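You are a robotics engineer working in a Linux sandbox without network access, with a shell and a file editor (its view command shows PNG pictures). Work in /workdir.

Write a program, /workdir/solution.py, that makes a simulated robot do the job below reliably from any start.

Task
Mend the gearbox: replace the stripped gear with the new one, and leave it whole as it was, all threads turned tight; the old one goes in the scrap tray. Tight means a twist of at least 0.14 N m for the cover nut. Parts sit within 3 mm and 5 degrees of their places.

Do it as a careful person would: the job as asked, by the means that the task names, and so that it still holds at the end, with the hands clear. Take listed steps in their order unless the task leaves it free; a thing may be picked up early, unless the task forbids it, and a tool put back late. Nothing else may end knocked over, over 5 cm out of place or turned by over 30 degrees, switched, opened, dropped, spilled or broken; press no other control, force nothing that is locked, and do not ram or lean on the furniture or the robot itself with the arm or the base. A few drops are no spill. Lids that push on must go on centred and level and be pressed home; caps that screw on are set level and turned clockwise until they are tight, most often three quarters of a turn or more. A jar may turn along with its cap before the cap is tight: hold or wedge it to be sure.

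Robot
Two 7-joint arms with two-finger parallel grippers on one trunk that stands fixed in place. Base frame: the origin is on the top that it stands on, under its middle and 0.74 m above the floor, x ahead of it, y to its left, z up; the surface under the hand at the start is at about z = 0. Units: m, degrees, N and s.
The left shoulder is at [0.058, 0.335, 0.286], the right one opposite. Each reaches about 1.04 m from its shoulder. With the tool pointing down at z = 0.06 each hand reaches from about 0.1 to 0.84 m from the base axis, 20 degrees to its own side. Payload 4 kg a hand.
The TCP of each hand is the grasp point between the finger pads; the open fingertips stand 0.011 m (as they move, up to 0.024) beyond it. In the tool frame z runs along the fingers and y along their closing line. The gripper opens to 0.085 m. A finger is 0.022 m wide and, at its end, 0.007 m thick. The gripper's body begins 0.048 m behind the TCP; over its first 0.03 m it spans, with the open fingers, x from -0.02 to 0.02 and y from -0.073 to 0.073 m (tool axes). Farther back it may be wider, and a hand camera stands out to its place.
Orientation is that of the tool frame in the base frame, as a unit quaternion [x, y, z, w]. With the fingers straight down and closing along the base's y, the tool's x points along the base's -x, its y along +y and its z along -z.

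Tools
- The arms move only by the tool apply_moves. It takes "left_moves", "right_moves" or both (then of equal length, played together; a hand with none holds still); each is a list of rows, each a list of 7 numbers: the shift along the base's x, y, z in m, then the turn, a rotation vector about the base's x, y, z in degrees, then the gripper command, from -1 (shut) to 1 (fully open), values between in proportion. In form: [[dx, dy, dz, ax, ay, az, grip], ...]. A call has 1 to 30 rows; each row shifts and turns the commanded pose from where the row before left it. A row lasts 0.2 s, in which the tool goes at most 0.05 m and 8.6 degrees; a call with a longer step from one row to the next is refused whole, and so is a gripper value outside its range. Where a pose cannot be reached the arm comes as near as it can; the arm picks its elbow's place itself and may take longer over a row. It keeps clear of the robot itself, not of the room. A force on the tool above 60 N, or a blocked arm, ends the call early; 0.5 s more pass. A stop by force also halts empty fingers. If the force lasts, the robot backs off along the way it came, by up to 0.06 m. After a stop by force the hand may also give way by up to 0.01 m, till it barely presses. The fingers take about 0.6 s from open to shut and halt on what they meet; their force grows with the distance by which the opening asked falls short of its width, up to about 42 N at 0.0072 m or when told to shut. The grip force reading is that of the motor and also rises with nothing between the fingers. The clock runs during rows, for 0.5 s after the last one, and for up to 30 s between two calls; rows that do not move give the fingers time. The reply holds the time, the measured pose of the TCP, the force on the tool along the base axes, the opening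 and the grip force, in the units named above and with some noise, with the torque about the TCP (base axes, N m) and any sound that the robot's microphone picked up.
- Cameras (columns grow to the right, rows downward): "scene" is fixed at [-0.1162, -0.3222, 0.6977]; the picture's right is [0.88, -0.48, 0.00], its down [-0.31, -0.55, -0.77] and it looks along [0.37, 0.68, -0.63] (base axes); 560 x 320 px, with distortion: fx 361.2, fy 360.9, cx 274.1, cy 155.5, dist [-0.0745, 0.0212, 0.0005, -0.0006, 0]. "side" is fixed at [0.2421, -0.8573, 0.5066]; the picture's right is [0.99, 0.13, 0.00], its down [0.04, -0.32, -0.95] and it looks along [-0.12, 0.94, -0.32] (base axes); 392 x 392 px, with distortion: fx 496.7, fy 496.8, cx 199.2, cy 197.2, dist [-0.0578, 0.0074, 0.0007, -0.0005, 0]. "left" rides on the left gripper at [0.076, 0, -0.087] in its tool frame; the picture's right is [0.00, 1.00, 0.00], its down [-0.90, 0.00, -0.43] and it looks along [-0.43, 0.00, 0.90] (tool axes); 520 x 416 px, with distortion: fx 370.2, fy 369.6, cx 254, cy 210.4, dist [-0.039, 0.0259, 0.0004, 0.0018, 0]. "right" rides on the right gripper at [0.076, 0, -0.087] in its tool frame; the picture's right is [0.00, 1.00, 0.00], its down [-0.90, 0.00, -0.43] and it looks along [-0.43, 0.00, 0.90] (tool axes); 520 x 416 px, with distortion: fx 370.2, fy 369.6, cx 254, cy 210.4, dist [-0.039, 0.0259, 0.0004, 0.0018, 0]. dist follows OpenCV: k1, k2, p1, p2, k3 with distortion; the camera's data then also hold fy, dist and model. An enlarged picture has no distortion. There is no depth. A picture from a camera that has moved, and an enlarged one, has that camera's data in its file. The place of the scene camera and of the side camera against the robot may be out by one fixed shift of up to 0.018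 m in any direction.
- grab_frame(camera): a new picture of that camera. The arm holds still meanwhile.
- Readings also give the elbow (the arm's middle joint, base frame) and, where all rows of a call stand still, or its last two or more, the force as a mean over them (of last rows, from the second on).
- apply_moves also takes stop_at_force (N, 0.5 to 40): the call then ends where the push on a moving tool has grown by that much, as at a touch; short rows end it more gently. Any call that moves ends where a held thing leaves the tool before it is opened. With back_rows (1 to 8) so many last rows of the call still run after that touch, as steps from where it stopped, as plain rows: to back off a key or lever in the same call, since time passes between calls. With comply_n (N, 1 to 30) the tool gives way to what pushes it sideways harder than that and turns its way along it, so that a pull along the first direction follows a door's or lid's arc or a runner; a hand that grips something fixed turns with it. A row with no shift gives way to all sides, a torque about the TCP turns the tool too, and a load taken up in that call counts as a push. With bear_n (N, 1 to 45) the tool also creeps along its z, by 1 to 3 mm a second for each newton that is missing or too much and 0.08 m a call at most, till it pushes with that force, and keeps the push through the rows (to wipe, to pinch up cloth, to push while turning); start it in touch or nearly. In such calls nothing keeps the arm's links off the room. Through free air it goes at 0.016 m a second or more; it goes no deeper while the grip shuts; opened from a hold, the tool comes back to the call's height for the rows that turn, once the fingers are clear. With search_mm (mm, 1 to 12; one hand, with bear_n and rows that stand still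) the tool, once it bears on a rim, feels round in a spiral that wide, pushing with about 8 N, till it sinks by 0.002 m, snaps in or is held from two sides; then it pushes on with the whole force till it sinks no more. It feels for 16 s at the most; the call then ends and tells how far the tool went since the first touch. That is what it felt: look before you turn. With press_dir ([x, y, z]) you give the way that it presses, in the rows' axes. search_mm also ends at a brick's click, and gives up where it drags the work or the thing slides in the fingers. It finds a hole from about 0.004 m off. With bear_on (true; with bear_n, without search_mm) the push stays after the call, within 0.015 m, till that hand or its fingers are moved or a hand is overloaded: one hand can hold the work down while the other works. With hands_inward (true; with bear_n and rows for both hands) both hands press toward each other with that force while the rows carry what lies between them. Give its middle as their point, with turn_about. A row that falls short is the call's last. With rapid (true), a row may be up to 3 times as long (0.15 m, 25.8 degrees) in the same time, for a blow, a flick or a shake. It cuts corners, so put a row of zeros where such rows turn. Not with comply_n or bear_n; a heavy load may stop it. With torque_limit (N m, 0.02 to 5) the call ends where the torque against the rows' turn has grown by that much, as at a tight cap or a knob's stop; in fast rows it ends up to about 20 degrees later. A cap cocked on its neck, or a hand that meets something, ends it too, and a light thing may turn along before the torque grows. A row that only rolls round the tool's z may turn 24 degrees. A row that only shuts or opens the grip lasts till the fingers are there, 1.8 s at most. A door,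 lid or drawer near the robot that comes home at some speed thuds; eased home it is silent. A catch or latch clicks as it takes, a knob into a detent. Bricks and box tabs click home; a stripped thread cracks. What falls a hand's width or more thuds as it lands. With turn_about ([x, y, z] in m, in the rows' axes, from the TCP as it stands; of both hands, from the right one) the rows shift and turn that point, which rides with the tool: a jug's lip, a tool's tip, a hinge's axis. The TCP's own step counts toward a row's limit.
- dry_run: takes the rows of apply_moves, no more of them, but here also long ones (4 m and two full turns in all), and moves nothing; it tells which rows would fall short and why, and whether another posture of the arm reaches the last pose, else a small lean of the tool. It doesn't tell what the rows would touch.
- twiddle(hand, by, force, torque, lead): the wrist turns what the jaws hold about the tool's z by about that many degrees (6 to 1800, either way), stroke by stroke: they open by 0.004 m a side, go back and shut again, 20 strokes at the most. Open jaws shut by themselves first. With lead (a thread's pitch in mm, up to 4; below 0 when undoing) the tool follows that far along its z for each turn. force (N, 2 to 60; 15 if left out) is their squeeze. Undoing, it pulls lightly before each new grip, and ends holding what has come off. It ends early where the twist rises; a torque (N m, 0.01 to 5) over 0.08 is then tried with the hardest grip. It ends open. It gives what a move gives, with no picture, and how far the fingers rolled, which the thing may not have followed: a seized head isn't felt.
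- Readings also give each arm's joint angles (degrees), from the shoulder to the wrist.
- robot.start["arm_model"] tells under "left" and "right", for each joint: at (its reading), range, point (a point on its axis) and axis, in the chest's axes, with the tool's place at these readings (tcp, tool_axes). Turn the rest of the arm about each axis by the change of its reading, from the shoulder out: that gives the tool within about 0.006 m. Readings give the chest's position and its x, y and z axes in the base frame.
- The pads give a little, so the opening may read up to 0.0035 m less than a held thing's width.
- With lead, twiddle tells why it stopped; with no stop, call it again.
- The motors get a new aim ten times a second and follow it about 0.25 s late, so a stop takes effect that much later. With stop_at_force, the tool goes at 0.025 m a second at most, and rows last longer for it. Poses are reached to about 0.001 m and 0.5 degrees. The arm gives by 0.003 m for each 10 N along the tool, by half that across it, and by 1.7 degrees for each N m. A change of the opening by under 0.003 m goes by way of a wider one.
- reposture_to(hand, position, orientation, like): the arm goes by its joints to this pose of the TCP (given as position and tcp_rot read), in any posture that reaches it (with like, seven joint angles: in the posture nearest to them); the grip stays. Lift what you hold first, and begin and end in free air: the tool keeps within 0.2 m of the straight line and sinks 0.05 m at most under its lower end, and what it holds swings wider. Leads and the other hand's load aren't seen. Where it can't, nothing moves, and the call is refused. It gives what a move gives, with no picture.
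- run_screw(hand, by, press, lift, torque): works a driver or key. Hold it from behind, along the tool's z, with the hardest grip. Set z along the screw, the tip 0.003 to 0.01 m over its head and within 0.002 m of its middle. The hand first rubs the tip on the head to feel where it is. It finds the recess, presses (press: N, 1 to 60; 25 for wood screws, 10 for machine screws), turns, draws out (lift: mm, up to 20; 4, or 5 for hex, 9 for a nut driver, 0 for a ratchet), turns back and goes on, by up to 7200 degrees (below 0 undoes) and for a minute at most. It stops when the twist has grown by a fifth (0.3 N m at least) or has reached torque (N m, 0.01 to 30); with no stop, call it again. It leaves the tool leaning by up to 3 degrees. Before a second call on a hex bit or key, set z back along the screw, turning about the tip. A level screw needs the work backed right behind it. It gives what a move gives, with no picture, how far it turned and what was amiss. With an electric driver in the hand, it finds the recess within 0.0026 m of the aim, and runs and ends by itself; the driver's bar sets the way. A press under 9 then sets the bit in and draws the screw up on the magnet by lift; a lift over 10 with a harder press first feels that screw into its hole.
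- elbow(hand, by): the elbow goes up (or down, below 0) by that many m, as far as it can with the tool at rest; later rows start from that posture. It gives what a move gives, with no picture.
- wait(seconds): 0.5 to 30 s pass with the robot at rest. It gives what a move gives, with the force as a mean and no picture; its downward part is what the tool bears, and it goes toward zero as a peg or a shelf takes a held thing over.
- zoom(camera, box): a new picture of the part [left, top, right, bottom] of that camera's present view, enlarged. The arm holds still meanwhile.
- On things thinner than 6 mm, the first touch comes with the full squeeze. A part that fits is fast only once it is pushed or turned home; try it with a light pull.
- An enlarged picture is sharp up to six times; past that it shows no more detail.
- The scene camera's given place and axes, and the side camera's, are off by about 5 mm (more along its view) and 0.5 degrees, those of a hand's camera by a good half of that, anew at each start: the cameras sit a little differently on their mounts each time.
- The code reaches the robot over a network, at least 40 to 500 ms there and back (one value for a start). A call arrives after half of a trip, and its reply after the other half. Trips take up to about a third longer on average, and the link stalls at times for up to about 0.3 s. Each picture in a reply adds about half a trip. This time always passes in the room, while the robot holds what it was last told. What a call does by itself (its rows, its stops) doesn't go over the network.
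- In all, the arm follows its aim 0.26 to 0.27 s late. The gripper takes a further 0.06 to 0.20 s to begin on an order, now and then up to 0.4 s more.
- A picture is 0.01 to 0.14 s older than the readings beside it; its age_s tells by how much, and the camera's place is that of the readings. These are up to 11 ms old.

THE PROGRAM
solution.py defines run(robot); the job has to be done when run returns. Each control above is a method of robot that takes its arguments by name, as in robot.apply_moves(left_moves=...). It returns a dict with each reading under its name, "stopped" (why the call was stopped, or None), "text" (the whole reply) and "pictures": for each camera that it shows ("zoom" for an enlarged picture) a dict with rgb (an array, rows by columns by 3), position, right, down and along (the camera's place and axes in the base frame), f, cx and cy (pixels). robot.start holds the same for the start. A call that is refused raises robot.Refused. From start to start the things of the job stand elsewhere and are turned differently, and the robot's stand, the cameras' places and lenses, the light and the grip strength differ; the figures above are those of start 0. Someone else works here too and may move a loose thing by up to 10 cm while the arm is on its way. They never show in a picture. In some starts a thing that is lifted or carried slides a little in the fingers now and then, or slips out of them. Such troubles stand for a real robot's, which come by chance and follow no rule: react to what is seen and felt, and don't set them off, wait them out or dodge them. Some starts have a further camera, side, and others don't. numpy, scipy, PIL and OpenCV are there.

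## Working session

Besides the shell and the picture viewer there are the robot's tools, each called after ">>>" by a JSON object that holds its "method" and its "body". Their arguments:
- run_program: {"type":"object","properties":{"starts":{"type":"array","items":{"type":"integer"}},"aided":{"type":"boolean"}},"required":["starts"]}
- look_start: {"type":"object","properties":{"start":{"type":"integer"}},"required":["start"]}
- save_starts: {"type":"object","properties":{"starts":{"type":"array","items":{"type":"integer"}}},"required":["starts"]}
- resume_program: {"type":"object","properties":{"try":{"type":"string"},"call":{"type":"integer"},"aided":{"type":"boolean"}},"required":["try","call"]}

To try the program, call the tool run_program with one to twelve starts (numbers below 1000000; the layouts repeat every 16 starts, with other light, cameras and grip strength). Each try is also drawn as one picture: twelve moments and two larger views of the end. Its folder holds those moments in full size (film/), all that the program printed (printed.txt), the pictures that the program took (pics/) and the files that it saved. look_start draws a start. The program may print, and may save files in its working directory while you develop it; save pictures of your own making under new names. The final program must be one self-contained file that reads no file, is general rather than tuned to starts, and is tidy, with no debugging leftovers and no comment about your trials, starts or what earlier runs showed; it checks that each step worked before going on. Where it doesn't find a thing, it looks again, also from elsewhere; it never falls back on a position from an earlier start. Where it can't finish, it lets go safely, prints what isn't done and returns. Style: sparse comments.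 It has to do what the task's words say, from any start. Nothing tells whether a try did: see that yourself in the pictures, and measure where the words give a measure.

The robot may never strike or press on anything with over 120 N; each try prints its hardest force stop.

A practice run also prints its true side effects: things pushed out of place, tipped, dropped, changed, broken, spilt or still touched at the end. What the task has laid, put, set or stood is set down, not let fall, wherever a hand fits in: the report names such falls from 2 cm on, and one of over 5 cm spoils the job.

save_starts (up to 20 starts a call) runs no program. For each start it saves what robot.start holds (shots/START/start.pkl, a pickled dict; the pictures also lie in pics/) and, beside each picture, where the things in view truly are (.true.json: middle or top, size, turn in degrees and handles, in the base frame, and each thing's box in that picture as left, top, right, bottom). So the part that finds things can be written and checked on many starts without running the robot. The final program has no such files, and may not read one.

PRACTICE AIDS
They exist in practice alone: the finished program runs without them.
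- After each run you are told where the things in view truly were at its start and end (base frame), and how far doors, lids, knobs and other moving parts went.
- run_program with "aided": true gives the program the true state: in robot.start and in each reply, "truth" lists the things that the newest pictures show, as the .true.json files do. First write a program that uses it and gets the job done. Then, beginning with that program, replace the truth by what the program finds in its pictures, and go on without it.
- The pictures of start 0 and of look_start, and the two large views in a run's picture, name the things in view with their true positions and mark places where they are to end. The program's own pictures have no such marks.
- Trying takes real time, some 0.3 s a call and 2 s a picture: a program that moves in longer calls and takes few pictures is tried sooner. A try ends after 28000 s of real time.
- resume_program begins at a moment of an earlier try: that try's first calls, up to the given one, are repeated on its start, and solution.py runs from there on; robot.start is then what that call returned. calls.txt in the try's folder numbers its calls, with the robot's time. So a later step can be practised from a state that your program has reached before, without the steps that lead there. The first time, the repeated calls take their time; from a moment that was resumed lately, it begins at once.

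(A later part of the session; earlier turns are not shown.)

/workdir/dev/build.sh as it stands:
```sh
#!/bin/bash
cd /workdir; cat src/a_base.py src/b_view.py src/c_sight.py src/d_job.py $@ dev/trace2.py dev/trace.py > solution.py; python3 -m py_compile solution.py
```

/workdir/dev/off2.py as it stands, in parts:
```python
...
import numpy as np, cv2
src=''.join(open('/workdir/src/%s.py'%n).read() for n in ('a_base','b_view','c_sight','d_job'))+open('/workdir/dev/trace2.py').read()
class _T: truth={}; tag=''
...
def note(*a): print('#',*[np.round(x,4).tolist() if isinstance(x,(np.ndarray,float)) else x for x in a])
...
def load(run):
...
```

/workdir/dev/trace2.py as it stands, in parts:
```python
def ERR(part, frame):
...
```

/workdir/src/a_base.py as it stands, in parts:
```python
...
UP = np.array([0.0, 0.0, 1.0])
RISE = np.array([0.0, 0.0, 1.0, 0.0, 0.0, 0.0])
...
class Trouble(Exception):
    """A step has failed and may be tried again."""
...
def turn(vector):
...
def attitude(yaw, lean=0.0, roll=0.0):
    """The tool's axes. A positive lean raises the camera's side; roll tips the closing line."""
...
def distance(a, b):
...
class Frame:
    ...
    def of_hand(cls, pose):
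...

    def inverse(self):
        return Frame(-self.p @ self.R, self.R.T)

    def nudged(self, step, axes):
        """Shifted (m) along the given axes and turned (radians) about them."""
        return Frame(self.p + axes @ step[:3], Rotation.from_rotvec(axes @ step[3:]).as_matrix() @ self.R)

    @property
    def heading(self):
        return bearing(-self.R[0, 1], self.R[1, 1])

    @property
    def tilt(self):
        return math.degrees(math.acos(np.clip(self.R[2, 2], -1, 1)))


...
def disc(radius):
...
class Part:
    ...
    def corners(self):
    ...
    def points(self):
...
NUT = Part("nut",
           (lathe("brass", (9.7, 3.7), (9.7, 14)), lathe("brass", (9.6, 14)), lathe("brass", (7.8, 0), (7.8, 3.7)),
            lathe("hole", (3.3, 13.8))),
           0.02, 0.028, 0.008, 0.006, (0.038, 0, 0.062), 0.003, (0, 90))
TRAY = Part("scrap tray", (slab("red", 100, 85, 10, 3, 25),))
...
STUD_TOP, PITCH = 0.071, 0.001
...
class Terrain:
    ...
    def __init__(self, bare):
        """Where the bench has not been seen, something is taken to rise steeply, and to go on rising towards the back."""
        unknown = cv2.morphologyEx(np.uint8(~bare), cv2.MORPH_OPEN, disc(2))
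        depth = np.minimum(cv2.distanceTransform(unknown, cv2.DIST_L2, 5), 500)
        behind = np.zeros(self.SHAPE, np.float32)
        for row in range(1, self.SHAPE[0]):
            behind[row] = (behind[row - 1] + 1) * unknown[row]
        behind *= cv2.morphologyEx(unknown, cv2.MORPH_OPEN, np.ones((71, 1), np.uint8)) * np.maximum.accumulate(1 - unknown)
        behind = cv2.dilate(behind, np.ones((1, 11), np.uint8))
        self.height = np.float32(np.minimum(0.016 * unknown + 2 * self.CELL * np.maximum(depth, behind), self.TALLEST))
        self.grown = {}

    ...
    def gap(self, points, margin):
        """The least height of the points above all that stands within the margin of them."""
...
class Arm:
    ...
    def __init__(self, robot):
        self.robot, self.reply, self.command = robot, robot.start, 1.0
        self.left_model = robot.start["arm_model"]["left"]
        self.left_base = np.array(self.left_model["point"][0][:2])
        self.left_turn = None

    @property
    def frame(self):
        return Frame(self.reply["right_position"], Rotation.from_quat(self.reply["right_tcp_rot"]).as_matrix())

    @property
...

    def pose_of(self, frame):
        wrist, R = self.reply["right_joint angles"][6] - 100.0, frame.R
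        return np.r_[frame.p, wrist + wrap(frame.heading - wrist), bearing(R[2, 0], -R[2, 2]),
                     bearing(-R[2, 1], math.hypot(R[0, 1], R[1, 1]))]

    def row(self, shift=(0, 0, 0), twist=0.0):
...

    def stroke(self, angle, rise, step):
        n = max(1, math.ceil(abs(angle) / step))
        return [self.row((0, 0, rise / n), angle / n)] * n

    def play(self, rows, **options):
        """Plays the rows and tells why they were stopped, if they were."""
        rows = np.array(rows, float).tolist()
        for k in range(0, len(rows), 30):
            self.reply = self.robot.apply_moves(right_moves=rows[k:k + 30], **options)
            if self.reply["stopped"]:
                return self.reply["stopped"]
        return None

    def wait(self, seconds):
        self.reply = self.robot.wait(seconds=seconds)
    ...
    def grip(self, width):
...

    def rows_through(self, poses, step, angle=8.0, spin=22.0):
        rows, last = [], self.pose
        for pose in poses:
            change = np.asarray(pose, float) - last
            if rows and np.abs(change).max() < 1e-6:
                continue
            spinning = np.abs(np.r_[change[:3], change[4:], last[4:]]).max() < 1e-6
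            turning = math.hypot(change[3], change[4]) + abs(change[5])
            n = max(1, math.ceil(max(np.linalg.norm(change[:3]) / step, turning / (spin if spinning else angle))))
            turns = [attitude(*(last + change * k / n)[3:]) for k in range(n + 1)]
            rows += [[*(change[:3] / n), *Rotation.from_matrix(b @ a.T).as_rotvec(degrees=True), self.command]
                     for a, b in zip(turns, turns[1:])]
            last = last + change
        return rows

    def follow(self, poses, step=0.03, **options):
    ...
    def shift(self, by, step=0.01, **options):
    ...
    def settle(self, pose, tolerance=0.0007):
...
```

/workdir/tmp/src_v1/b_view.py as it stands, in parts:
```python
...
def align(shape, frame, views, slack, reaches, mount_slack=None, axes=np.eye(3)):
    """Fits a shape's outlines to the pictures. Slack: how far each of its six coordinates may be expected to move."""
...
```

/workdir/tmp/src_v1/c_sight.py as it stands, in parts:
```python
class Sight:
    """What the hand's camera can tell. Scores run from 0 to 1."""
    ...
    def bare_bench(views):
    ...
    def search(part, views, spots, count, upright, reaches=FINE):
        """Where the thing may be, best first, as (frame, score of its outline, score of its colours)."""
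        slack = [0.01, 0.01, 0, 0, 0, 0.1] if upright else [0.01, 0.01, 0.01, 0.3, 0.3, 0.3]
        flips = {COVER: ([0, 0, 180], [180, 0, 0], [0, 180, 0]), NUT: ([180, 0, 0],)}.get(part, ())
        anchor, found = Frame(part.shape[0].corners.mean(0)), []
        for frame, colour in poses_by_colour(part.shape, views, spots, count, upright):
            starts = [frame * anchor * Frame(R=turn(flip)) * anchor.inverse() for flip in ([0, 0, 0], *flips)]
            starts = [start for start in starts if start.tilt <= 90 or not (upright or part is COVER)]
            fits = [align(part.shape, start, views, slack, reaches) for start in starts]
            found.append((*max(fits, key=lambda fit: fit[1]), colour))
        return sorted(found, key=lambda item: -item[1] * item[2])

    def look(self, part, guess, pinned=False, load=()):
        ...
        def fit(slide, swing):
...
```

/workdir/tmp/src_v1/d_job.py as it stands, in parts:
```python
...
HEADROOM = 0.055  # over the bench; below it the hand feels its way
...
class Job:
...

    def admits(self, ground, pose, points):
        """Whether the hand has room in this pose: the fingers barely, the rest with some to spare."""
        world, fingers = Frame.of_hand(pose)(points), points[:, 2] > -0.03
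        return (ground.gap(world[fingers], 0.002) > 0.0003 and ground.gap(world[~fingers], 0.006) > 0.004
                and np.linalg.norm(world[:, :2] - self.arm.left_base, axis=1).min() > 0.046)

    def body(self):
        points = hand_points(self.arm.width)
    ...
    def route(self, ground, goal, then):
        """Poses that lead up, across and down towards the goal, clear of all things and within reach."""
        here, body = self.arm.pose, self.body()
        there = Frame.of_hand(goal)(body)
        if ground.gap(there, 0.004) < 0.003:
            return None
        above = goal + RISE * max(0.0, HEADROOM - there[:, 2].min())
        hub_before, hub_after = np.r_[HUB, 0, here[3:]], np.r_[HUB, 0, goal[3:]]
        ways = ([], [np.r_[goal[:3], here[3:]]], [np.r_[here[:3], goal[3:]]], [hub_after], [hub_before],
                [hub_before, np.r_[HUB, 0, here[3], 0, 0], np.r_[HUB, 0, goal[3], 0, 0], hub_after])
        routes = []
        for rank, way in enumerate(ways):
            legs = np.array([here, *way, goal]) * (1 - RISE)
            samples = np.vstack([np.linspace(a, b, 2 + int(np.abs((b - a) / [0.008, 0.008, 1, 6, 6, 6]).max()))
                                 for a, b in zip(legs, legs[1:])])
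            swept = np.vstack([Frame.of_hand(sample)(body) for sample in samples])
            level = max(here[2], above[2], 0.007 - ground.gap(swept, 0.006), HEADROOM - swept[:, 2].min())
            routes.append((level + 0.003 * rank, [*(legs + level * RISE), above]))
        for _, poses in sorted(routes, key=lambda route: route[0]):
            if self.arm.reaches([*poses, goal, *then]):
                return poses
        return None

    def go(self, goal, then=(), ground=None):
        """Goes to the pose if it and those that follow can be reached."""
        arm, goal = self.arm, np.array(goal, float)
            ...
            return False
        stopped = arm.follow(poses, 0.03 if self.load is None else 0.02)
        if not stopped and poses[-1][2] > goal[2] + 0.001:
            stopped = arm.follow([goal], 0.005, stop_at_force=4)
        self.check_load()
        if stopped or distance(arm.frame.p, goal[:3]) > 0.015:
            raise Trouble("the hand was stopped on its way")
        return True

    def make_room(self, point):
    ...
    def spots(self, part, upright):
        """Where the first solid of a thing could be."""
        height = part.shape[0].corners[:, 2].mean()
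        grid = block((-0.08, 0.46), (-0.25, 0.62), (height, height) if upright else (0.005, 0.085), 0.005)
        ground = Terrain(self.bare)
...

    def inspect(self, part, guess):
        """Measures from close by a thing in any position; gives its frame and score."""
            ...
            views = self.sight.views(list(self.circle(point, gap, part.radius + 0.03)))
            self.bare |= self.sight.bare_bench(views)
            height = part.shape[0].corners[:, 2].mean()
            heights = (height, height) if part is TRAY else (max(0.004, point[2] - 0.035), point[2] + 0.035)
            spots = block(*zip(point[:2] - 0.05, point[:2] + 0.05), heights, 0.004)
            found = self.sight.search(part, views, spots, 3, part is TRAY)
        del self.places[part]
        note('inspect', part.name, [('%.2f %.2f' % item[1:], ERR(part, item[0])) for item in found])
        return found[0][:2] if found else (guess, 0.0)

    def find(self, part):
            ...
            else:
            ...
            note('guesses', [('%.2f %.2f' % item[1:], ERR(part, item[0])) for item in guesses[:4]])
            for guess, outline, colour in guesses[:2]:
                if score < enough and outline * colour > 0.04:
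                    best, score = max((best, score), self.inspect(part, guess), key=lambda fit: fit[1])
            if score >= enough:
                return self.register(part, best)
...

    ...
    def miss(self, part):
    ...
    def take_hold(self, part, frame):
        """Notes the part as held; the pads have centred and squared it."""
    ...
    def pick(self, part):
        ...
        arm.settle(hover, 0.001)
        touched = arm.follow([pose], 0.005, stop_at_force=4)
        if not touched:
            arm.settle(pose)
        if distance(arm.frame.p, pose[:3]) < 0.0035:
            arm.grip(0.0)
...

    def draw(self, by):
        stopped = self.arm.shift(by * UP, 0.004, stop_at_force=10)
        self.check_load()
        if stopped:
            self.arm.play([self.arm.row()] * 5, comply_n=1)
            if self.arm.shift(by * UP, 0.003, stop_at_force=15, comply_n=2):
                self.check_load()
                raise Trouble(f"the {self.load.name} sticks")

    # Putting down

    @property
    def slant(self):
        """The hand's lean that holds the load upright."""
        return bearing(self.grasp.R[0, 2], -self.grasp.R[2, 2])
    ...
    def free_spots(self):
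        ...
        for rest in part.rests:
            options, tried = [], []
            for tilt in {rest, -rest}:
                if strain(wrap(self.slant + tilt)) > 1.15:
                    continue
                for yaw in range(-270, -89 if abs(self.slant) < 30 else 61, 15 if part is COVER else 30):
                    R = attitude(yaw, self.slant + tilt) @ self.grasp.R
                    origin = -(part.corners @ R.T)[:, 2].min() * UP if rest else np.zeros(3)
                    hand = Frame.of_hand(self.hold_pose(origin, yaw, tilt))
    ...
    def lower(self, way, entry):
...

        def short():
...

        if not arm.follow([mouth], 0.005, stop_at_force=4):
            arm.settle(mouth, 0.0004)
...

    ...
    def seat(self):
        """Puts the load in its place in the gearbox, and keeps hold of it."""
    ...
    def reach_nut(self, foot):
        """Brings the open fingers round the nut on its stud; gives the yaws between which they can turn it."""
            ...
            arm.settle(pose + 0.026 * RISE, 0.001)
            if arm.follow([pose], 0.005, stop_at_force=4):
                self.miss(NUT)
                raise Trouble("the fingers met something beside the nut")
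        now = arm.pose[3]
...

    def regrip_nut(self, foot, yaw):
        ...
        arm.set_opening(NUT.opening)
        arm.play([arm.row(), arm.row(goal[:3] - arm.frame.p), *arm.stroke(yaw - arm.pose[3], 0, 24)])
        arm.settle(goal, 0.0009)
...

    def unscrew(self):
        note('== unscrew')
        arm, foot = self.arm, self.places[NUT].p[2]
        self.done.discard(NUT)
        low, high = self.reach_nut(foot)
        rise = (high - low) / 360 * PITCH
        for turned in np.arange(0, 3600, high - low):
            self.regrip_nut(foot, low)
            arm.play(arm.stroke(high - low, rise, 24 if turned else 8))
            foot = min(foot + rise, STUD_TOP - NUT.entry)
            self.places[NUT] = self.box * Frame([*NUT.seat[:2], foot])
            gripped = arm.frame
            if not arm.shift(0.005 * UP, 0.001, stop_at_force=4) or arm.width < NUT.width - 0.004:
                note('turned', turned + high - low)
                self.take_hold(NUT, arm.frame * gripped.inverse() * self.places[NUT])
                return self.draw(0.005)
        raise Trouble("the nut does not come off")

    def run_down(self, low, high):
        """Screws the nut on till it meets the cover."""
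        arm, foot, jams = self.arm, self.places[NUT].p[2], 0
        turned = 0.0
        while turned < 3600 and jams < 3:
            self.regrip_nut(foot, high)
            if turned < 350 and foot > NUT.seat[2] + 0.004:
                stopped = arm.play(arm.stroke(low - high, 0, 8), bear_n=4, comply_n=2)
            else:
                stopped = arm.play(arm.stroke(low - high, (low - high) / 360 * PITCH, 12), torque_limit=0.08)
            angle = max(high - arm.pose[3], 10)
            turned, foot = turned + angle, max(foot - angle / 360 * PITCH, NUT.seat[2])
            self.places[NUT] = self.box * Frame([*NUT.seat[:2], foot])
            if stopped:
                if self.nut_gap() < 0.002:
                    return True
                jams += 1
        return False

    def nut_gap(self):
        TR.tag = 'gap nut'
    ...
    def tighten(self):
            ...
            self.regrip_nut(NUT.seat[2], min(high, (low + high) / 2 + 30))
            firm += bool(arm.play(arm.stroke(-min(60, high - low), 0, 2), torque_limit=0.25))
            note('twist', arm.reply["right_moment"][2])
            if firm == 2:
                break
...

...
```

View /workdir/tmp/a.png

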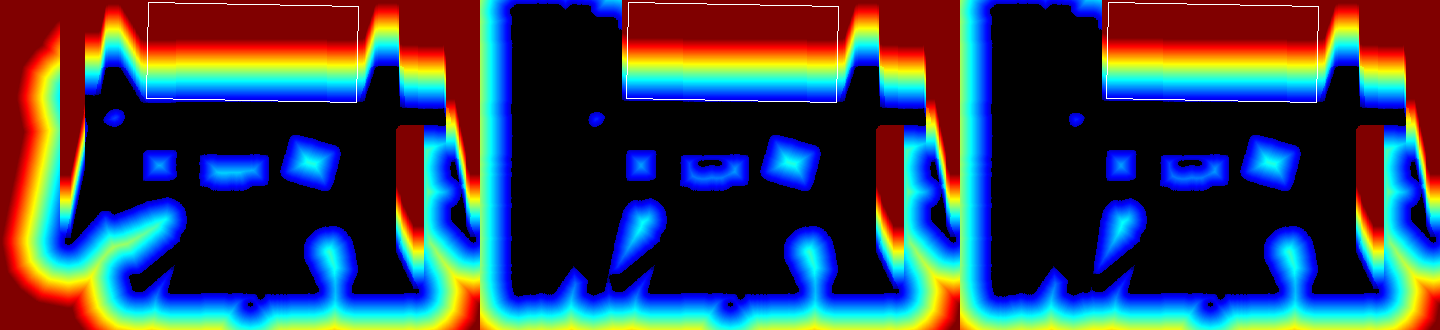

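```bash
cd /workdir; cat > dev/ed.py <<'E'
def sub(p, a, b, n=1):
    p='/workdir/src/'+p+'.py'; s=open(p).read()
    assert s.count(a)>=1, ('missing', a[:80])
    assert n==0 or s.count(a)==n, ('count', s.count(a), a[:80])
    open(p,'w').write(s.replace(a,b))
def func(p, name, new):
    """replace a method (4-space indented def) by new text"""
    import re
    p='/workdir/src/'+p+'.py'; s=open(p).read()
    m=list(re.finditer(r'^    def %s\(.*?\n(?=\n+(    def |    @|    # |def |class |# )|\Z)'%name, s, re.S|re.M))
    assert len(m)==1, (name, len(m))
    open(p,'w').write(s[:m[0].start()]+new.strip('\n')+'\n'+s[m[0].end():])
E
python3 - <<'E'
exec(open('/workdir/dev/ed.py').read())
sub('a_base','''        unknown = cv2.morphologyEx(np.uint8(~bare), cv2.MORPH_OPEN, disc(2))
''','''        _, labels, patches, _ = cv2.connectedComponentsWithStats(np.uint8(bare))
        unknown = cv2.morphologyEx(np.uint8(~bare | (patches[labels, cv2.CC_STAT_AREA] < 1500)), cv2.MORPH_OPEN, disc(2))
''')
sub('a_base','''        self.left_turn = None
''','''        self.left_turn = None
        model = robot.start["arm_model"]["right"]
        shoulder, elbow, wrist = np.array(model["point"])[[1, 3, 5]]
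        self.shoulder, self.wrist = shoulder + robot.start["chest position"], -distance(wrist, model["tcp"]) * UP
        self.span = distance(shoulder, elbow) + distance(elbow, wrist) - 0.008
''')
func('a_base','play','''
    def play(self, rows, **options):
        """Plays the rows; false if a stop or the arm's reach cut them short."""
        rows = np.array(rows, float).tolist()
        for k in range(0, len(rows), 30):
            self.reply = self.robot.apply_moves(right_moves=rows[k:k + 30], **options)
            if self.stopped or "out of reach" in self.reply["text"]:
                return False
        return True
''')
sub('a_base','''    def pose_of(self, frame):''','''    @property
    def stopped(self):
        return bool(self.reply["stopped"])

    def pose_of(self, frame):''')
func('a_base','rows_through','''
    def rows_through(self, poses, step, angle=8.0):
        rows, last = [], self.pose
        for pose in poses:
            change = np.asarray(pose, float) - last
            if rows and np.abs(change).max() < 1e-6:
                continue
            turning = math.hypot(change[3], change[4]) + abs(change[5])
            n = max(1, math.ceil(max(np.linalg.norm(change[:3]) / step, turning / angle)))
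            turns = [attitude(*(last + change * k / n)[3:]) for k in range(n + 1)]
            rows += [[*(change[:3] / n), *Rotation.from_matrix(b @ a.T).as_rotvec(degrees=True), self.command]
                     for a, b in zip(turns, turns[1:])]
            last = last + change
        return rows
''')
func('a_base','reaches','''
    def may_reach(self, pose, points=np.zeros((1, 3))):
        """A quick test: the arm is long enough, and the points on the hand miss the left arm's column."""
        hand = Frame.of_hand(pose)
        return (distance(hand(self.wrist), self.shoulder) < self.span
                and np.linalg.norm(hand(points)[:, :2] - self.left_base, axis=1).min() > 0.046)

    def reaches(self, poses):
        if not all(self.may_reach(pose) for pose in poses[1:]):
            return False
        for coarse in (1, 1.5, 2, 3, 5, 10):
            rows = np.array(self.rows_through(poses, 0.03 * coarse, 8.0 * coarse), float).tolist()
            if len(rows) <= 30:
                break
        try:
            return "fall short" not in self.robot.dry_run(right_moves=rows)["text"]
        except self.robot.Refused:
            return False
''')
func('d_job','admits','''
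    def admits(self, ground, pose, points):
        """Whether the hand has room in this pose: the fingers barely, the rest with some to spare."""
        world, fingers = Frame.of_hand(pose)(points), points[:, 2] > -0.03
        return (self.arm.may_reach(pose, points) and ground.gap(world[fingers], 0.002) > 0.0003
                and ground.gap(world[~fingers], 0.006) > 0.004)
''')
sub('d_job','''        if ground.gap(there, 0.004) < 0.003:
            return None
''','''        if ground.gap(there, 0.004) < 0.003 or not self.arm.may_reach(goal, body):
            return None
''')
sub('d_job','''            level = max(here[2], above[2], 0.007 - ground.gap(swept, 0.006), HEADROOM - swept[:, 2].min())
            routes.append((level + 0.003 * rank, [*(legs + level * RISE), above]))
''','''            level = max(min(here[2], above[2]), 0.007 - ground.gap(swept, 0.006), HEADROOM - swept[:, 2].min())
            legs[:, 2] = np.maximum(level, [here[2], *[level] * len(way), above[2]])
            routes.append((level + 0.003 * rank, [*legs, above]))
''')
sub('d_job','''        stopped = arm.follow(poses, 0.03 if self.load is None else 0.02)
        if not stopped and poses[-1][2] > goal[2] + 0.001:
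            stopped = arm.follow([goal], 0.005, stop_at_force=4)
        self.check_load()
        if stopped or distance(arm.frame.p, goal[:3]) > 0.015:
            raise Trouble("the hand was stopped on its way")
        return True
''','''        arrived = arm.follow(poses, 0.03 if self.load is None else 0.02)
        if arrived and poses[-1][2] > goal[2] + 0.001:
            arrived = arm.follow([goal], 0.005, stop_at_force=4)
        self.check_load()
        if arm.stopped:
            raise Trouble("the hand was stopped on its way")
        return arrived and distance(arm.frame.p, goal[:3]) < 0.015
''')
sub('d_job','''            self.bare |= self.sight.bare_bench(views)
            height = part.shape[0].corners[:, 2].mean()
''','''            height = part.shape[0].corners[:, 2].mean()
''')
sub('d_job','''            found = self.sight.search(part, views, spots, 3, part is TRAY)
''','''            found = self.sight.search(part, views, spots, 3, part is TRAY)
            if found and part is not TRAY:
                found[0] = max(found[0], self.sight.resting(part, views, found[0][0]), key=lambda fit: fit[1])
''')
sub('d_job',"""('%.2f %.2f' % item[1:], ERR(part, item[0])) for item in found])""","""('%.2f' % item[1], ERR(part, item[0])) for item in found])""")
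sub('d_job','''            for guess, outline, colour in guesses[:2]:
                if score < enough and outline * colour > 0.04:
                    best, score = max((best, score), self.inspect(part, guess), key=lambda fit: fit[1])
''','''            tried = []
            for guess, outline, colour in guesses:
                fresh = all(distance(guess(part.middle), point) > 0.03 for point in tried)
                if score < enough and outline * colour > 0.04 and fresh and len(tried) < 2:
                    tried.append(guess(part.middle))
                    best, score = max((best, score), self.inspect(part, guess), key=lambda fit: fit[1])
''')
sub('c_sight','''            found.append((*max(fits, key=lambda fit: fit[1]), colour))
        return sorted(found, key=lambda item: -item[1] * item[2])
''','''            fits = [(frame, score * (frame(part.corners)[:, 2].min() > -0.008)) for frame, score in fits]
            found.append((*max(fits, key=lambda fit: fit[1]), colour))
        return sorted(found, key=lambda item: -item[1] * item[2])

    @staticmethod
    def resting(part, views, near):
        """The best fit among the ways in which the part could lie on the bench; these get the benefit of the doubt."""
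        anchor, fits = part.shape[0].corners.mean(0), []
        for rest in part.rests:
            for heading in range(0, 360, 45 if rest else 360):
                R = turn([0, 0, near.heading + heading]) @ turn([0, rest, 0])
                start = Frame([*(near(anchor) - R @ anchor)[:2], -(part.corners @ R[2]).min()], R)
                fits.append(align(part.shape, start, views, [0.01, 0.01, 0.0005, 0.01, 0.01, 0.3], Sight.FINE))
        frame, score = max(fits, key=lambda fit: fit[1])
        return frame, score + 0.03
''')
# callers of the inverted play()
sub('d_job','''        touched = arm.follow([pose], 0.005, stop_at_force=4)
        if not touched:
            arm.settle(pose)
''','''        if arm.follow([pose], 0.005, stop_at_force=4):
            arm.settle(pose)
''')
sub('d_job','''        if not arm.follow([mouth], 0.005, stop_at_force=4):''','''        if arm.follow([mouth], 0.005, stop_at_force=4):''')
sub('d_job','''            if arm.follow([pose], 0.005, stop_at_force=4):
                self.miss(NUT)''','''            if not arm.follow([pose], 0.005, stop_at_force=4):
                self.miss(NUT)''')
func('d_job','check_load','''
    def lose_load(self, how):
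        part, self.load = self.load, None
        self.places[part] = self.arm.frame * self.grasp
        self.miss(part)
        raise Trouble(f"the {part.name} {how}")

    def check_load(self):
        if self.load is not None and self.arm.width < self.load.width - 0.004:
            self.lose_load("has slipped out")
''')
func('d_job','draw','''
    def draw(self, by):
        """Lifts the load clear; if it sticks, it is lowered and let go."""
        arm, top = self.arm, self.arm.pose[2] + by
        for options in ({"stop_at_force": 10}, {"stop_at_force": 15, "comply_n": 2}):
            arm.shift((top - arm.pose[2]) * UP, 0.004, **options)
            self.check_load()
            if arm.pose[2] > top - 0.003:
                return
            arm.play([arm.row()] * 5, comply_n=1)
        arm.shift((top - by - arm.pose[2]) * UP, 0.003, stop_at_force=3)
        arm.grip(self.load.opening)
        self.lose_load("sticks")
''')
sub('d_job','*arm.stroke(yaw - arm.pose[3], 0, 24)])','*arm.stroke(yaw - arm.pose[3], 0)])')
sub('a_base','def stroke(self, angle, rise, step):','def stroke(self, angle, rise, step=12):')
func('d_job','unscrew','''
    def unscrew(self):
        note('== unscrew')
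        arm, foot, turned = self.arm, self.places[NUT].p[2], 0.0
        self.done.discard(NUT)
        low, high = self.reach_nut(foot)
        while turned < 3600:
            self.regrip_nut(foot, low)
            start = arm.pose[3]
            arm.play(arm.stroke(high - start, (high - start) / 360 * PITCH, 12 if turned else 8))
            angle = max(arm.pose[3] - start, 10)
            turned, foot = turned + angle, min(foot + angle / 360 * PITCH, STUD_TOP - NUT.entry)
            self.places[NUT] = self.box * Frame([*NUT.seat[:2], foot])
            gripped = arm.frame
            arm.shift(0.006 * UP, 0.001, stop_at_force=4)
            if arm.pose[2] > gripped.p[2] + 0.004 or arm.width < NUT.width - 0.004:
                note('turned', turned)
                self.take_hold(NUT, arm.frame * gripped.inverse() * self.places[NUT])
                return self.draw(0.008)
        raise Trouble("the nut does not come off")
''')
func('d_job','run_down','''
    def run_down(self, low, high):
        """Screws the nut on till it meets the cover."""
        arm, foot, turned, jams = self.arm, self.places[NUT].p[2], 0.0, 0
        while turned < 3600 and jams < 3:
            self.regrip_nut(foot, high)
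            start = arm.pose[3]
            if turned < 350 and foot > NUT.seat[2] + 0.004:
                arm.play(arm.stroke(low - start, 0, 8), bear_n=4, comply_n=2)
            else:
                arm.play(arm.stroke(low - start, (low - start) / 360 * PITCH), torque_limit=0.08)
            angle = max(start - arm.pose[3], 10)
            turned, foot = turned + angle, max(foot - angle / 360 * PITCH, NUT.seat[2])
            self.places[NUT] = self.box * Frame([*NUT.seat[:2], foot])
            if arm.stopped:
                if self.nut_gap() < 0.002:
                    return True
                jams += 1
        return False
''')
sub('d_job','''            firm += bool(arm.play(arm.stroke(-min(60, high - low), 0, 2), torque_limit=0.25))
''','''            arm.play(arm.stroke(-min(60, high - low), 0, 2), torque_limit=0.25)
            firm += arm.stopped
''')
E
grep -n "arm.play\|arm.follow\|arm.shift\|self.play\|self.shift" src/*.py | grep "if \|= \|return" | cut -c1-170; dev/build.sh
```

```text
src/a_base.py:338:        return self.play(self.rows_through(poses, step), **options)
src/a_base.py:342:        return self.play([self.row(np.array(by) / n)] * n, **options)
src/c_sight.py:9:        self.mount, self.shift, self.bench = np.zeros(6), np.zeros(3), None
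src/c_sight.py:29:            self.shift = np.mean([picture["position"] - hand(HAND_CAMERA) for picture, hand, _ in shots], 0)
src/c_sight.py:30:        return [View(picture, hiding, self.bench, self.mount, self.shift) for picture, _, hiding in shots]
src/d_job.py:88:        arrived = arm.follow(poses, 0.03 if self.load is None else 0.02)
src/d_job.py:90:            arrived = arm.follow([goal], 0.005, stop_at_force=4)
src/d_job.py:352:        if arm.follow([pose], 0.005, stop_at_force=4):
src/d_job.py:469:        if arm.follow([mouth], 0.005, stop_at_force=4):
src/d_job.py:558:            if not arm.follow([pose], 0.005, stop_at_force=4):
src/d_job.py:588:            arm.play(arm.stroke(high - start, (high - start) / 360 * PITCH, 12 if turned else 8))
```

>>> {"method": "run_program", "body": {"starts": [16,17,18,19,20,21,22,23,24,25,26,27], "aided": true}}

```text
start 16: the program ran to its end; ended at 1300 s after 733 calls; force stops 0; side effects: none; picture: runs/032_start16/film.png
truly, at the start (base frame, m): new gear middle [0.262, 0.419, 0.024], turned -95.0 degrees; clutch spindle middle [0.16, 0.173, 0.057], turned -90.0 degrees; gear cover middle [0.16, 0.19, 0.058], turned -90.0 degrees; cover nut middle [0.16, 0.228, 0.069], turned -90.0 degrees; stripped gear middle [0.16, 0.197, 0.046], turned -90.0 degrees; scrap tray top [0.177, 0.039, 0.004], turned -106.0 degrees; gearbox leaflet middle [0.391, 0.153, 0.133], turned -89.0 degrees; scrap tray middle [0.177, 0.039, 0.013], turned -106.0 degrees; former cheek middle [0.213, -0.192, 0.02], turned -88.0 degrees; former cheek middle [0.125, -0.192, 0.02], turned -90.0 degrees; cheek rest middle [0.125, -0.192, 0.009], turned -90.0 degrees; gear block middle [0.17, 0.335, 0.009], turned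 -90.0 degrees; coil former leaflet middle [0.384, -0.36, 0.133], turned -90.0 degrees
truly, at the end (base frame, m): new gear middle [0.237, 0.433, 0.014], turned -130.0 degrees; clutch spindle middle [0.0, 0.241, 0.031], turned -90.0 degrees; gear cover middle [0.0, 0.202, 0.004], turned -90.0 degrees; cover nut middle [0.06, 0.13, 0.007], turned 55.0 degrees; stripped gear middle [0.178, 0.041, 0.028], turned -90.0 degrees; scrap tray top [0.177, 0.039, 0.004], turned -106.0 degrees; gear block middle [0.17, 0.335, 0.009], turned -90.0 degrees; gearbox leaflet middle [0.391, 0.153, 0.133], turned -89.0 degrees; scrap tray middle [0.177, 0.039, 0.013], turned -106.0 degrees
The new gear is not where it was.
The new gear is out of reach.
The new gear is out of reach.
The new gear is out of reach.
The new gear is out of reach.
The new gear is out of reach.
The new gear is out of reach.
The new gear is out of reach.
The new gear is out of reach.
The new gear is out of reach.
The new gear is out of reach.
The new gear is out of reach.
The new gear is out of reach.
The new gear is out of reach.
The new gear is out of reach.
Not finished: too much has gone wrong. Not in place: new gear, spindle, cover, nut.
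sim 1300 s, real 1699 s, 733 calls

start 17: the program ran to its end; ended at 625 s after 360 calls; force stops 0; side effects: none; picture: runs/032_start17/film.png
truly, at the start (base frame, m): new gear middle [0.239, 0.323, 0.024], turned 78.0 degrees; clutch spindle middle [0.16, 0.173, 0.057], turned -90.0 degrees; gear cover middle [0.16, 0.19, 0.058], turned -90.0 degrees; cover nut middle [0.16, 0.228, 0.069], turned -90.0 degrees; stripped gear middle [0.16, 0.197, 0.046], turned -90.0 degrees; scrap tray top [0.011, 0.18, 0.004], turned 171.0 degrees; gearbox leaflet middle [0.39, 0.182, 0.133], turned -89.0 degrees; former cheek middle [0.125, -0.192, 0.02], turned -90.0 degrees; coil former leaflet middle [0.384, -0.36, 0.133], turned -90.0 degrees; cheek rest middle [0.125, -0.192, 0.009], turned -90.0 degrees; gear block middle [0.17, 0.335, 0.009], turned -90.0 degrees
truly, at the end (base frame, m): new gear middle [0.16, 0.197, 0.046], turned 78.0 degrees; clutch spindle middle [0.16, 0.172, 0.057], turned -91.0 degrees; gear cover middle [0.16, 0.19, 0.058], turned -90.0 degrees; cover nut middle [0.16, 0.228, 0.069], turned 38.0 degrees; stripped gear middle [0.013, 0.181, 0.028], turned -90.0 degrees; scrap tray top [0.011, 0.18, 0.004], turned 171.0 degrees; gear block middle [0.17, 0.335, 0.009], turned -90.0 degrees; scrap tray middle [0.011, 0.18, 0.013], turned 171.0 degrees; gearbox leaflet middle [0.39, 0.182, 0.133], turned -89.0 degrees; former cheek middle [0.125, -0.192, 0.02], turned -90.0 degrees; cheek rest middle [0.125, -0.192, 0.009], turned -90.0 degrees; former cheek middle [0.037, -0.192, 0.02], turned -92.0 degrees
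The gearbox is mended.
sim 625 s, real 1098 s, 360 calls

start 18: the program ran to its end; ended at 621 s after 350 calls; force stops 0; side effects: none; picture: runs/032_start18/film.png
truly, at the start (base frame, m): new gear middle [0.241, 0.186, 0.024], turned 70.0 degrees; clutch spindle middle [0.16, 0.173, 0.057], turned -90.0 degrees; gear cover middle [0.16, 0.19, 0.058], turned -90.0 degrees; cover nut middle [0.16, 0.228, 0.069], turned -90.0 degrees; stripped gear middle [0.16, 0.197, 0.046], turned -90.0 degrees; scrap tray top [0.044, 0.172, 0.004], turned -12.0 degrees; gearbox leaflet middle [0.391, 0.178, 0.133], turned -90.0 degrees; gear block middle [0.17, 0.335, 0.009], turned -90.0 degrees; former cheek middle [0.213, -0.192, 0.02], turned -88.0 degrees
truly, at the end (base frame, m): new gear middle [0.16, 0.197, 0.046], turned 70.0 degrees; clutch spindle middle [0.16, 0.173, 0.057], turned -97.0 degrees; gear cover middle [0.16, 0.19, 0.058], turned -90.0 degrees; cover nut middle [0.16, 0.228, 0.069], turned 28.0 degrees; stripped gear middle [0.044, 0.172, 0.028], turned -90.0 degrees; scrap tray top [0.044, 0.172, 0.004], turned -12.0 degrees; scrap tray middle [0.044, 0.172, 0.013], turned -12.0 degrees; gear block middle [0.17, 0.335, 0.009], turned -90.0 degrees; gearbox leaflet middle [0.391, 0.178, 0.133], turned -90.0 degrees; former cheek middle [0.125, -0.192, 0.02], turned -90.0 degrees; former cheek middle [0.213, -0.192, 0.02], turned -88.0 degrees; cheek rest middle [0.125, -0.192, 0.009], turned -90.0 degrees; former cheek middle [0.037, -0.192, 0.02], turned -92.0 degrees
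The gearbox is mended.
sim 620 s, real 1130 s, 350 calls

start 19: the program ran to its end; ended at 711 s after 555 calls; force stops 0; side effects: none; picture: runs/032_start19/film.png
truly, at the start (base frame, m): new gear middle [0.237, 0.304, 0.024], turned 177.0 degrees; clutch spindle middle [0.16, 0.173, 0.057], turned -90.0 degrees; gear cover middle [0.16, 0.19, 0.058], turned -90.0 degrees; cover nut middle [0.16, 0.228, 0.069], turned -90.0 degrees; stripped gear middle [0.16, 0.197, 0.046], turned -90.0 degrees; scrap tray top [0.141, 0.032, 0.004], turned -103.0 degrees; gearbox leaflet middle [0.384, 0.193, 0.133], turned -89.0 degrees; gear block middle [0.17, 0.335, 0.009], turned -90.0 degrees; scrap tray middle [0.141, 0.032, 0.013], turned -103.0 degrees; former cheek middle [0.213, -0.192, 0.02], turned -88.0 degrees
truly, at the end (base frame, m): new gear middle [0.16, 0.197, 0.046], turned 174.0 degrees; clutch spindle middle [0.16, 0.173, 0.057], turned -90.0 degrees; gear cover middle [0.159, 0.19, 0.058], turned -90.0 degrees; cover nut middle [0.16, 0.228, 0.069], turned 36.0 degrees; stripped gear middle [0.141, 0.033, 0.028], turned -89.0 degrees; scrap tray top [0.141, 0.032, 0.004], turned -103.0 degrees; gearbox leaflet middle [0.384, 0.193, 0.133], turned -89.0 degrees; gear block middle [0.17, 0.335, 0.009], turned -90.0 degrees; scrap tray middle [0.141, 0.032, 0.013], turned -103.0 degrees; former cheek middle [0.125, -0.192, 0.02], turned -90.0 degrees; cheek rest middle [0.125, -0.192, 0.009], turned -90.0 degrees; former cheek middle [0.037, -0.192, 0.02], turned -92.0 degrees
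There is no way to put the spindle down.
There is no way to put the spindle down.
The gearbox is mended.
sim 711 s, real 1339 s, 555 calls

start 20: the program ran to its end; ended at 724 s after 439 calls; force stops 0; side effects: none; picture: runs/032_start20/film.png
truly, at the start (base frame, m): new gear middle [0.05, 0.146, 0.024], turned -16.0 degrees; clutch spindle middle [0.16, 0.173, 0.057], turned -90.0 degrees; gear cover middle [0.16, 0.19, 0.058], turned -90.0 degrees; cover nut middle [0.16, 0.228, 0.069], turned -90.0 degrees; stripped gear middle [0.16, 0.197, 0.046], turned -90.0 degrees; scrap tray top [0.123, 0.037, 0.004], turned -91.0 degrees; gearbox leaflet middle [0.36, 0.206, 0.133], turned -85.0 degrees; scrap tray middle [0.123, 0.037, 0.013], turned -91.0 degrees; former cheek middle [0.213, -0.192, 0.02], turned -88.0 degrees; gear block middle [0.17, 0.335, 0.009], turned -90.0 degrees; former cheek middle [0.125, -0.192, 0.02], turned -90.0 degrees; cheek rest middle [0.125, -0.192, 0.009], turned -90.0 degrees
truly, at the end (base frame, m): new gear middle [0.16, 0.197, 0.046], turned -32.0 degrees; clutch spindle middle [0.159, 0.173, 0.057], turned -102.0 degrees; gear cover middle [0.16, 0.19, 0.058], turned -91.0 degrees; cover nut middle [0.16, 0.228, 0.069], turned 38.0 degrees; stripped gear middle [0.124, 0.038, 0.028], turned -74.0 degrees; scrap tray top [0.123, 0.037, 0.004], turned -91.0 degrees; gearbox leaflet middle [0.36, 0.206, 0.133], turned -85.0 degrees; gear block middle [0.17, 0.335, 0.009], turned -90.0 degrees; scrap tray middle [0.123, 0.037, 0.013], turned -91.0 degrees; former cheek middle [0.125, -0.192, 0.02], turned -90.0 degrees; former cheek middle [0.213, -0.192, 0.02], turned -88.0 degrees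; cheek rest middle [0.125, -0.192, 0.009], turned -90.0 degrees; former cheek middle [0.037, -0.192, 0.02], turned -92.0 degrees
The cover has slipped out.
The cover has slipped out.
The gearbox is mended.
sim 724 s, real 1267 s, 439 calls

start 21: the program ran to its end; ended at 1844 s after 1159 calls; force stops 0; side effects: none; picture: runs/032_start21/film.png
truly, at the start (base frame, m): new gear middle [0.229, 0.102, 0.024], turned -15.0 degrees; clutch spindle middle [0.16, 0.223, 0.057], turned -90.0 degrees; gear cover middle [0.16, 0.24, 0.058], turned -90.0 degrees; cover nut middle [0.16, 0.278, 0.069], turned -90.0 degrees; stripped gear middle [0.16, 0.247, 0.046], turned -90.0 degrees; scrap tray top [0.071, 0.169, 0.004], turned -8.0 degrees; gearbox leaflet middle [0.385, 0.264, 0.133], turned -88.0 degrees; former cheek middle [0.213, -0.142, 0.02], turned -88.0 degrees; coil former leaflet middle [0.384, -0.31, 0.133], turned -90.0 degrees; former cheek middle [0.125, -0.142, 0.02], turned -90.0 degrees; cheek rest middle [0.125, -0.142, 0.009], turned -90.0 degrees; scrap tray middle [0.071, 0.169, 0.013], turned -8.0 degrees
truly, at the end (base frame, m): new gear middle [0.16, 0.247, 0.046], turned -13.0 degrees; clutch spindle middle [0.16, 0.222, 0.057], turned -106.0 degrees; gear cover middle [0.16, 0.24, 0.058], turned -90.0 degrees; cover nut middle [0.16, 0.278, 0.069], turned 169.0 degrees; stripped gear middle [0.07, 0.169, 0.028], turned -87.0 degrees; scrap tray top [0.071, 0.169, 0.004], turned -8.0 degrees; scrap tray middle [0.071, 0.169, 0.013], turned -8.0 degrees; gear block middle [0.17, 0.385, 0.009], turned -90.0 degrees; gearbox leaflet middle [0.385, 0.264, 0.133], turned -88.0 degrees; former cheek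 middle [0.125, -0.142, 0.02], turned -90.0 degrees; former cheek middle [0.213, -0.142, 0.02], turned -88.0 degrees; cheek rest middle [0.125, -0.142, 0.009], turned -90.0 degrees; former cheek middle [0.037, -0.142, 0.02], turned -92.0 degrees
There is no room to turn the nut.
The cover has shifted under the nut.
The nut is not where it was.
The gearbox is mended.
sim 1844 s, real 2484 s, 1159 calls

start 22: the program ran to its end; ended at 690 s after 354 calls; force stops 0; side effects: none; picture: runs/032_start22/film.png
truly, at the start (base frame, m): new gear middle [0.249, 0.389, 0.024], turned -141.0 degrees; clutch spindle middle [0.16, 0.173, 0.057], turned -90.0 degrees; gear cover middle [0.16, 0.19, 0.058], turned -90.0 degrees; cover nut middle [0.16, 0.228, 0.069], turned -90.0 degrees; stripped gear middle [0.16, 0.197, 0.046], turned -90.0 degrees; scrap tray top [0.209, 0.003, 0.004], turned -124.0 degrees; gearbox leaflet middle [0.389, 0.204, 0.133], turned -90.0 degrees; scrap tray middle [0.209, 0.003, 0.013], turned -124.0 degrees; gear block middle [0.17, 0.335, 0.009], turned -90.0 degrees; former cheek middle [0.213, -0.192, 0.02], turned -88.0 degrees
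truly, at the end (base frame, m): new gear middle [0.16, 0.197, 0.046], turned -157.0 degrees; clutch spindle middle [0.16, 0.173, 0.057], turned -90.0 degrees; gear cover middle [0.16, 0.19, 0.058], turned -90.0 degrees; cover nut middle [0.16, 0.228, 0.069], turned 34.0 degrees; stripped gear middle [0.21, 0.003, 0.028], turned -90.0 degrees; scrap tray top [0.209, 0.003, 0.004], turned -124.0 degrees; gear block middle [0.17, 0.335, 0.009], turned -90.0 degrees; gearbox leaflet middle [0.389, 0.204, 0.133], turned -90.0 degrees; scrap tray middle [0.209, 0.003, 0.013], turned -124.0 degrees; former cheek middle [0.125, -0.192, 0.02], turned -90.0 degrees; former cheek middle [0.213, -0.192, 0.02], turned -88.0 degrees; cheek rest middle [0.125, -0.192, 0.009], turned -90.0 degrees; former cheek middle [0.037, -0.192, 0.02], turned -92.0 degrees
The gearbox is mended.
sim 690 s, real 1196 s, 354 calls

start 23: the program ran to its end; ended at 721 s after 362 calls; force stops 0; side effects: none; picture: runs/032_start23/film.png
truly, at the start (base frame, m): new gear middle [0.085, 0.101, 0.024], turned -32.0 degrees; clutch spindle middle [0.16, 0.173, 0.057], turned -90.0 degrees; gear cover middle [0.16, 0.19, 0.058], turned -90.0 degrees; cover nut middle [0.16, 0.228, 0.069], turned -90.0 degrees; scrap tray top [0.168, -0.001, 0.004], turned -79.0 degrees; gearbox leaflet middle [0.379, 0.157, 0.133], turned -90.0 degrees; scrap tray middle [0.168, -0.001, 0.013], turned -79.0 degrees; former cheek middle [0.213, -0.192, 0.02], turned -88.0 degrees; former cheek middle [0.125, -0.192, 0.02], turned -90.0 degrees; gear block middle [0.17, 0.335, 0.009], turned -90.0 degrees; coil former leaflet middle [0.384, -0.36, 0.133], turned -90.0 degrees
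truly, at the end (base frame, m): new gear middle [0.16, 0.197, 0.046], turned -33.0 degrees; clutch spindle middle [0.16, 0.172, 0.057], turned -90.0 degrees; gear cover middle [0.16, 0.189, 0.058], turned -90.0 degrees; cover nut middle [0.16, 0.228, 0.069], turned 23.0 degrees; stripped gear middle [0.168, 0.0, 0.028], turned -90.0 degrees; scrap tray top [0.168, -0.001, 0.004], turned -79.0 degrees; gearbox leaflet middle [0.379, 0.157, 0.133], turned -90.0 degrees; gear block middle [0.17, 0.335, 0.009], turned -90.0 degrees; scrap tray middle [0.168, -0.001, 0.013], turned -79.0 degrees; former cheek middle [0.125, -0.192, 0.02], turned -90.0 degrees; former cheek middle [0.213, -0.192, 0.02], turned -88.0 degrees; cheek rest middle [0.125, -0.192, 0.009], turned -90.0 degrees
The gearbox is mended.
sim 720 s, real 1195 s, 362 calls

start 24: the program ran to its end; ended at 1124 s after 915 calls; force stops 0; side effects: none; picture: runs/032_start24/film.png
truly, at the start (base frame, m): new gear middle [0.242, 0.301, 0.024], turned -83.0 degrees; clutch spindle middle [0.16, 0.173, 0.057], turned -90.0 degrees; gear cover middle [0.16, 0.19, 0.058], turned -90.0 degrees; cover nut middle [0.16, 0.228, 0.069], turned -90.0 degrees; stripped gear middle [0.16, 0.197, 0.046], turned -90.0 degrees; scrap tray top [0.175, 0.06, 0.004], turned 11.0 degrees; gearbox leaflet middle [0.384, 0.19, 0.133], turned -90.0 degrees; scrap tray middle [0.175, 0.06, 0.013], turned 11.0 degrees; gear block middle [0.17, 0.335, 0.009], turned -90.0 degrees; former cheek middle [0.213, -0.192, 0.02], turned -88.0 degrees
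truly, at the end (base frame, m): new gear middle [0.16, 0.197, 0.046], turned -83.0 degrees; clutch spindle middle [0.16, 0.173, 0.057], turned -153.0 degrees; gear cover middle [0.16, 0.19, 0.058], turned -90.0 degrees; cover nut middle [0.16, 0.228, 0.069], turned 41.0 degrees; stripped gear middle [0.175, 0.061, 0.028], turned -89.0 degrees; scrap tray top [0.175, 0.06, 0.004], turned 11.0 degrees; scrap tray middle [0.175, 0.06, 0.013], turned 11.0 degrees; gearbox leaflet middle [0.384, 0.19, 0.133], turned -90.0 degrees; gear block middle [0.17, 0.335, 0.009], turned -90.0 degrees; former cheek middle [0.125, -0.192, 0.02], turned -90.0 degrees; former cheek middle [0.213, -0.192, 0.02], turned -88.0 degrees; cheek rest middle [0.125, -0.192, 0.009], turned -90.0 degrees; former cheek middle [0.037, -0.192, 0.02], turned -92.0 degrees
The spindle has slipped out.
There is no way to put the spindle down.
There is no way to put the spindle down.
There is no way to put the spindle down.
The cover is out of reach.
No hold on the cover.
No hold on the cover.
No hold on the cover.
No hold on the cover.
The cover is out of reach.
The gearbox is mended.
sim 1124 s, real 2013 s, 915 calls

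start 25: the program ran to its end; ended at 756 s after 490 calls; force stops 0; side effects: none; picture: runs/032_start25/film.png
truly, at the start (base frame, m): new gear middle [0.041, 0.111, 0.024], turned -163.0 degrees; clutch spindle middle [0.16, 0.173, 0.057], turned -90.0 degrees; gear cover middle [0.16, 0.19, 0.058], turned -90.0 degrees; cover nut middle [0.16, 0.228, 0.069], turned -90.0 degrees; stripped gear middle [0.16, 0.197, 0.046], turned -90.0 degrees; scrap tray top [0.14, 0.022, 0.004], turned -74.0 degrees; gearbox leaflet middle [0.36, 0.202, 0.133], turned -92.0 degrees; scrap tray middle [0.14, 0.022, 0.013], turned -74.0 degrees; former cheek middle [0.213, -0.192, 0.02], turned -88.0 degrees; gear block middle [0.17, 0.335, 0.009], turned -90.0 degrees; former cheek middle [0.125, -0.192, 0.02], turned -90.0 degrees
truly, at the end (base frame, m): new gear middle [0.16, 0.197, 0.046], turned -165.0 degrees; clutch spindle middle [0.16, 0.173, 0.057], turned -29.0 degrees; gear cover middle [0.16, 0.19, 0.058], turned -91.0 degrees; cover nut middle [0.16, 0.228, 0.069], turned -67.0 degrees; stripped gear middle [0.14, 0.022, 0.028], turned -89.0 degrees; scrap tray top [0.14, 0.022, 0.004], turned -74.0 degrees; gearbox leaflet middle [0.36, 0.202, 0.133], turned -92.0 degrees; gear block middle [0.17, 0.335, 0.009], turned -90.0 degrees; scrap tray middle [0.14, 0.022, 0.013], turned -74.0 degrees; former cheek middle [0.125, -0.192, 0.02], turned -90.0 degrees; former cheek middle [0.213, -0.192, 0.02], turned -88.0 degrees; cheek rest middle [0.125, -0.192, 0.009], turned -90.0 degrees; former cheek middle [0.037, -0.192, 0.02], turned -92.0 degrees
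The cover has slipped out.
The gearbox is mended.
sim 756 s, real 1323 s, 490 calls

start 26: the program ran to its end; ended at 659 s after 408 calls; force stops 0; side effects: none; picture: runs/032_start26/film.png
truly, at the start (base frame, m): new gear middle [0.065, 0.218, 0.024], turned -33.0 degrees; clutch spindle middle [0.16, 0.173, 0.057], turned -90.0 degrees; gear cover middle [0.16, 0.19, 0.058], turned -90.0 degrees; cover nut middle [0.16, 0.228, 0.069], turned -90.0 degrees; scrap tray top [0.126, 0.012, 0.004], turned -117.0 degrees; gearbox leaflet middle [0.356, 0.119, 0.133], turned -91.0 degrees; scrap tray middle [0.126, 0.012, 0.013], turned -117.0 degrees; former cheek middle [0.213, -0.192, 0.02], turned -88.0 degrees
truly, at the end (base frame, m): new gear middle [0.16, 0.197, 0.046], turned -34.0 degrees; clutch spindle middle [0.16, 0.172, 0.057], turned -90.0 degrees; gear cover middle [0.16, 0.189, 0.058], turned -90.0 degrees; cover nut middle [0.16, 0.228, 0.069], turned 39.0 degrees; stripped gear middle [0.128, 0.012, 0.028], turned -106.0 degrees; scrap tray top [0.126, 0.012, 0.004], turned -117.0 degrees; gearbox leaflet middle [0.356, 0.119, 0.133], turned -91.0 degrees; gear block middle [0.17, 0.335, 0.009], turned -90.0 degrees; scrap tray middle [0.126, 0.012, 0.013], turned -117.0 degrees; former cheek middle [0.125, -0.192, 0.02], turned -90.0 degrees; former cheek middle [0.213, -0.192, 0.02], turned -88.0 degrees; cheek rest middle [0.125, -0.192, 0.009], turned -90.0 degrees; former cheek middle [0.037, -0.192, 0.02], turned -92.0 degrees
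There is no way to put the cover down.
The gearbox is mended.
sim 659 s, real 1140 s, 408 calls

start 27: the program ran to its end; ended at 1124 s after 1710 calls; force stops 0; side effects: none; picture: runs/032_start27/film.png
truly, at the start (base frame, m): new gear middle [0.081, 0.05, 0.024], turned -161.0 degrees; clutch spindle middle [0.16, 0.173, 0.057], turned -90.0 degrees; gear cover middle [0.16, 0.19, 0.058], turned -90.0 degrees; cover nut middle [0.16, 0.228, 0.069], turned -90.0 degrees; stripped gear middle [0.16, 0.197, 0.046], turned -90.0 degrees; scrap tray top [0.196, 0.071, 0.004], turned -80.0 degrees; gearbox leaflet middle [0.362, 0.207, 0.133], turned -89.0 degrees; scrap tray middle [0.196, 0.071, 0.013], turned -80.0 degrees; former cheek middle [0.213, -0.192, 0.02], turned -88.0 degrees; gear block middle [0.17, 0.335, 0.009], turned -90.0 degrees
truly, at the end (base frame, m): new gear middle [0.16, 0.197, 0.046], turned -175.0 degrees; clutch spindle middle [-0.024, 0.243, 0.031], turned -89.0 degrees; gear cover middle [-0.005, 0.21, 0.004], turned -59.0 degrees; cover nut middle [0.059, 0.131, 0.007], turned -109.0 degrees; stripped gear middle [0.196, 0.071, 0.028], turned -89.0 degrees; scrap tray top [0.196, 0.071, 0.004], turned -80.0 degrees; gear block middle [0.17, 0.335, 0.009], turned -90.0 degrees; scrap tray middle [0.196, 0.071, 0.013], turned -80.0 degrees; gearbox leaflet middle [0.362, 0.207, 0.133], turned -89.0 degrees
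There is no way to put the spindle down.
There is no way to put the spindle down.
There is no way to put the spindle down.
There is no way to put the spindle down.
There is no way to put the spindle down.
There is no way to put the spindle down.
There is no way to put the spindle down.
There is no way to put the spindle down.
There is no way to put the spindle down.
There is no way to put the spindle down.
There is no way to put the spindle down.
There is no way to put the spindle down.
There is no way to put the spindle down.
There is no way to put the spindle down.
There is no way to put the spindle down.
Not finished: too much has gone wrong. Not in place: spindle, cover, nut.
sim 1124 s, real 2529 s, 1710 calls
```

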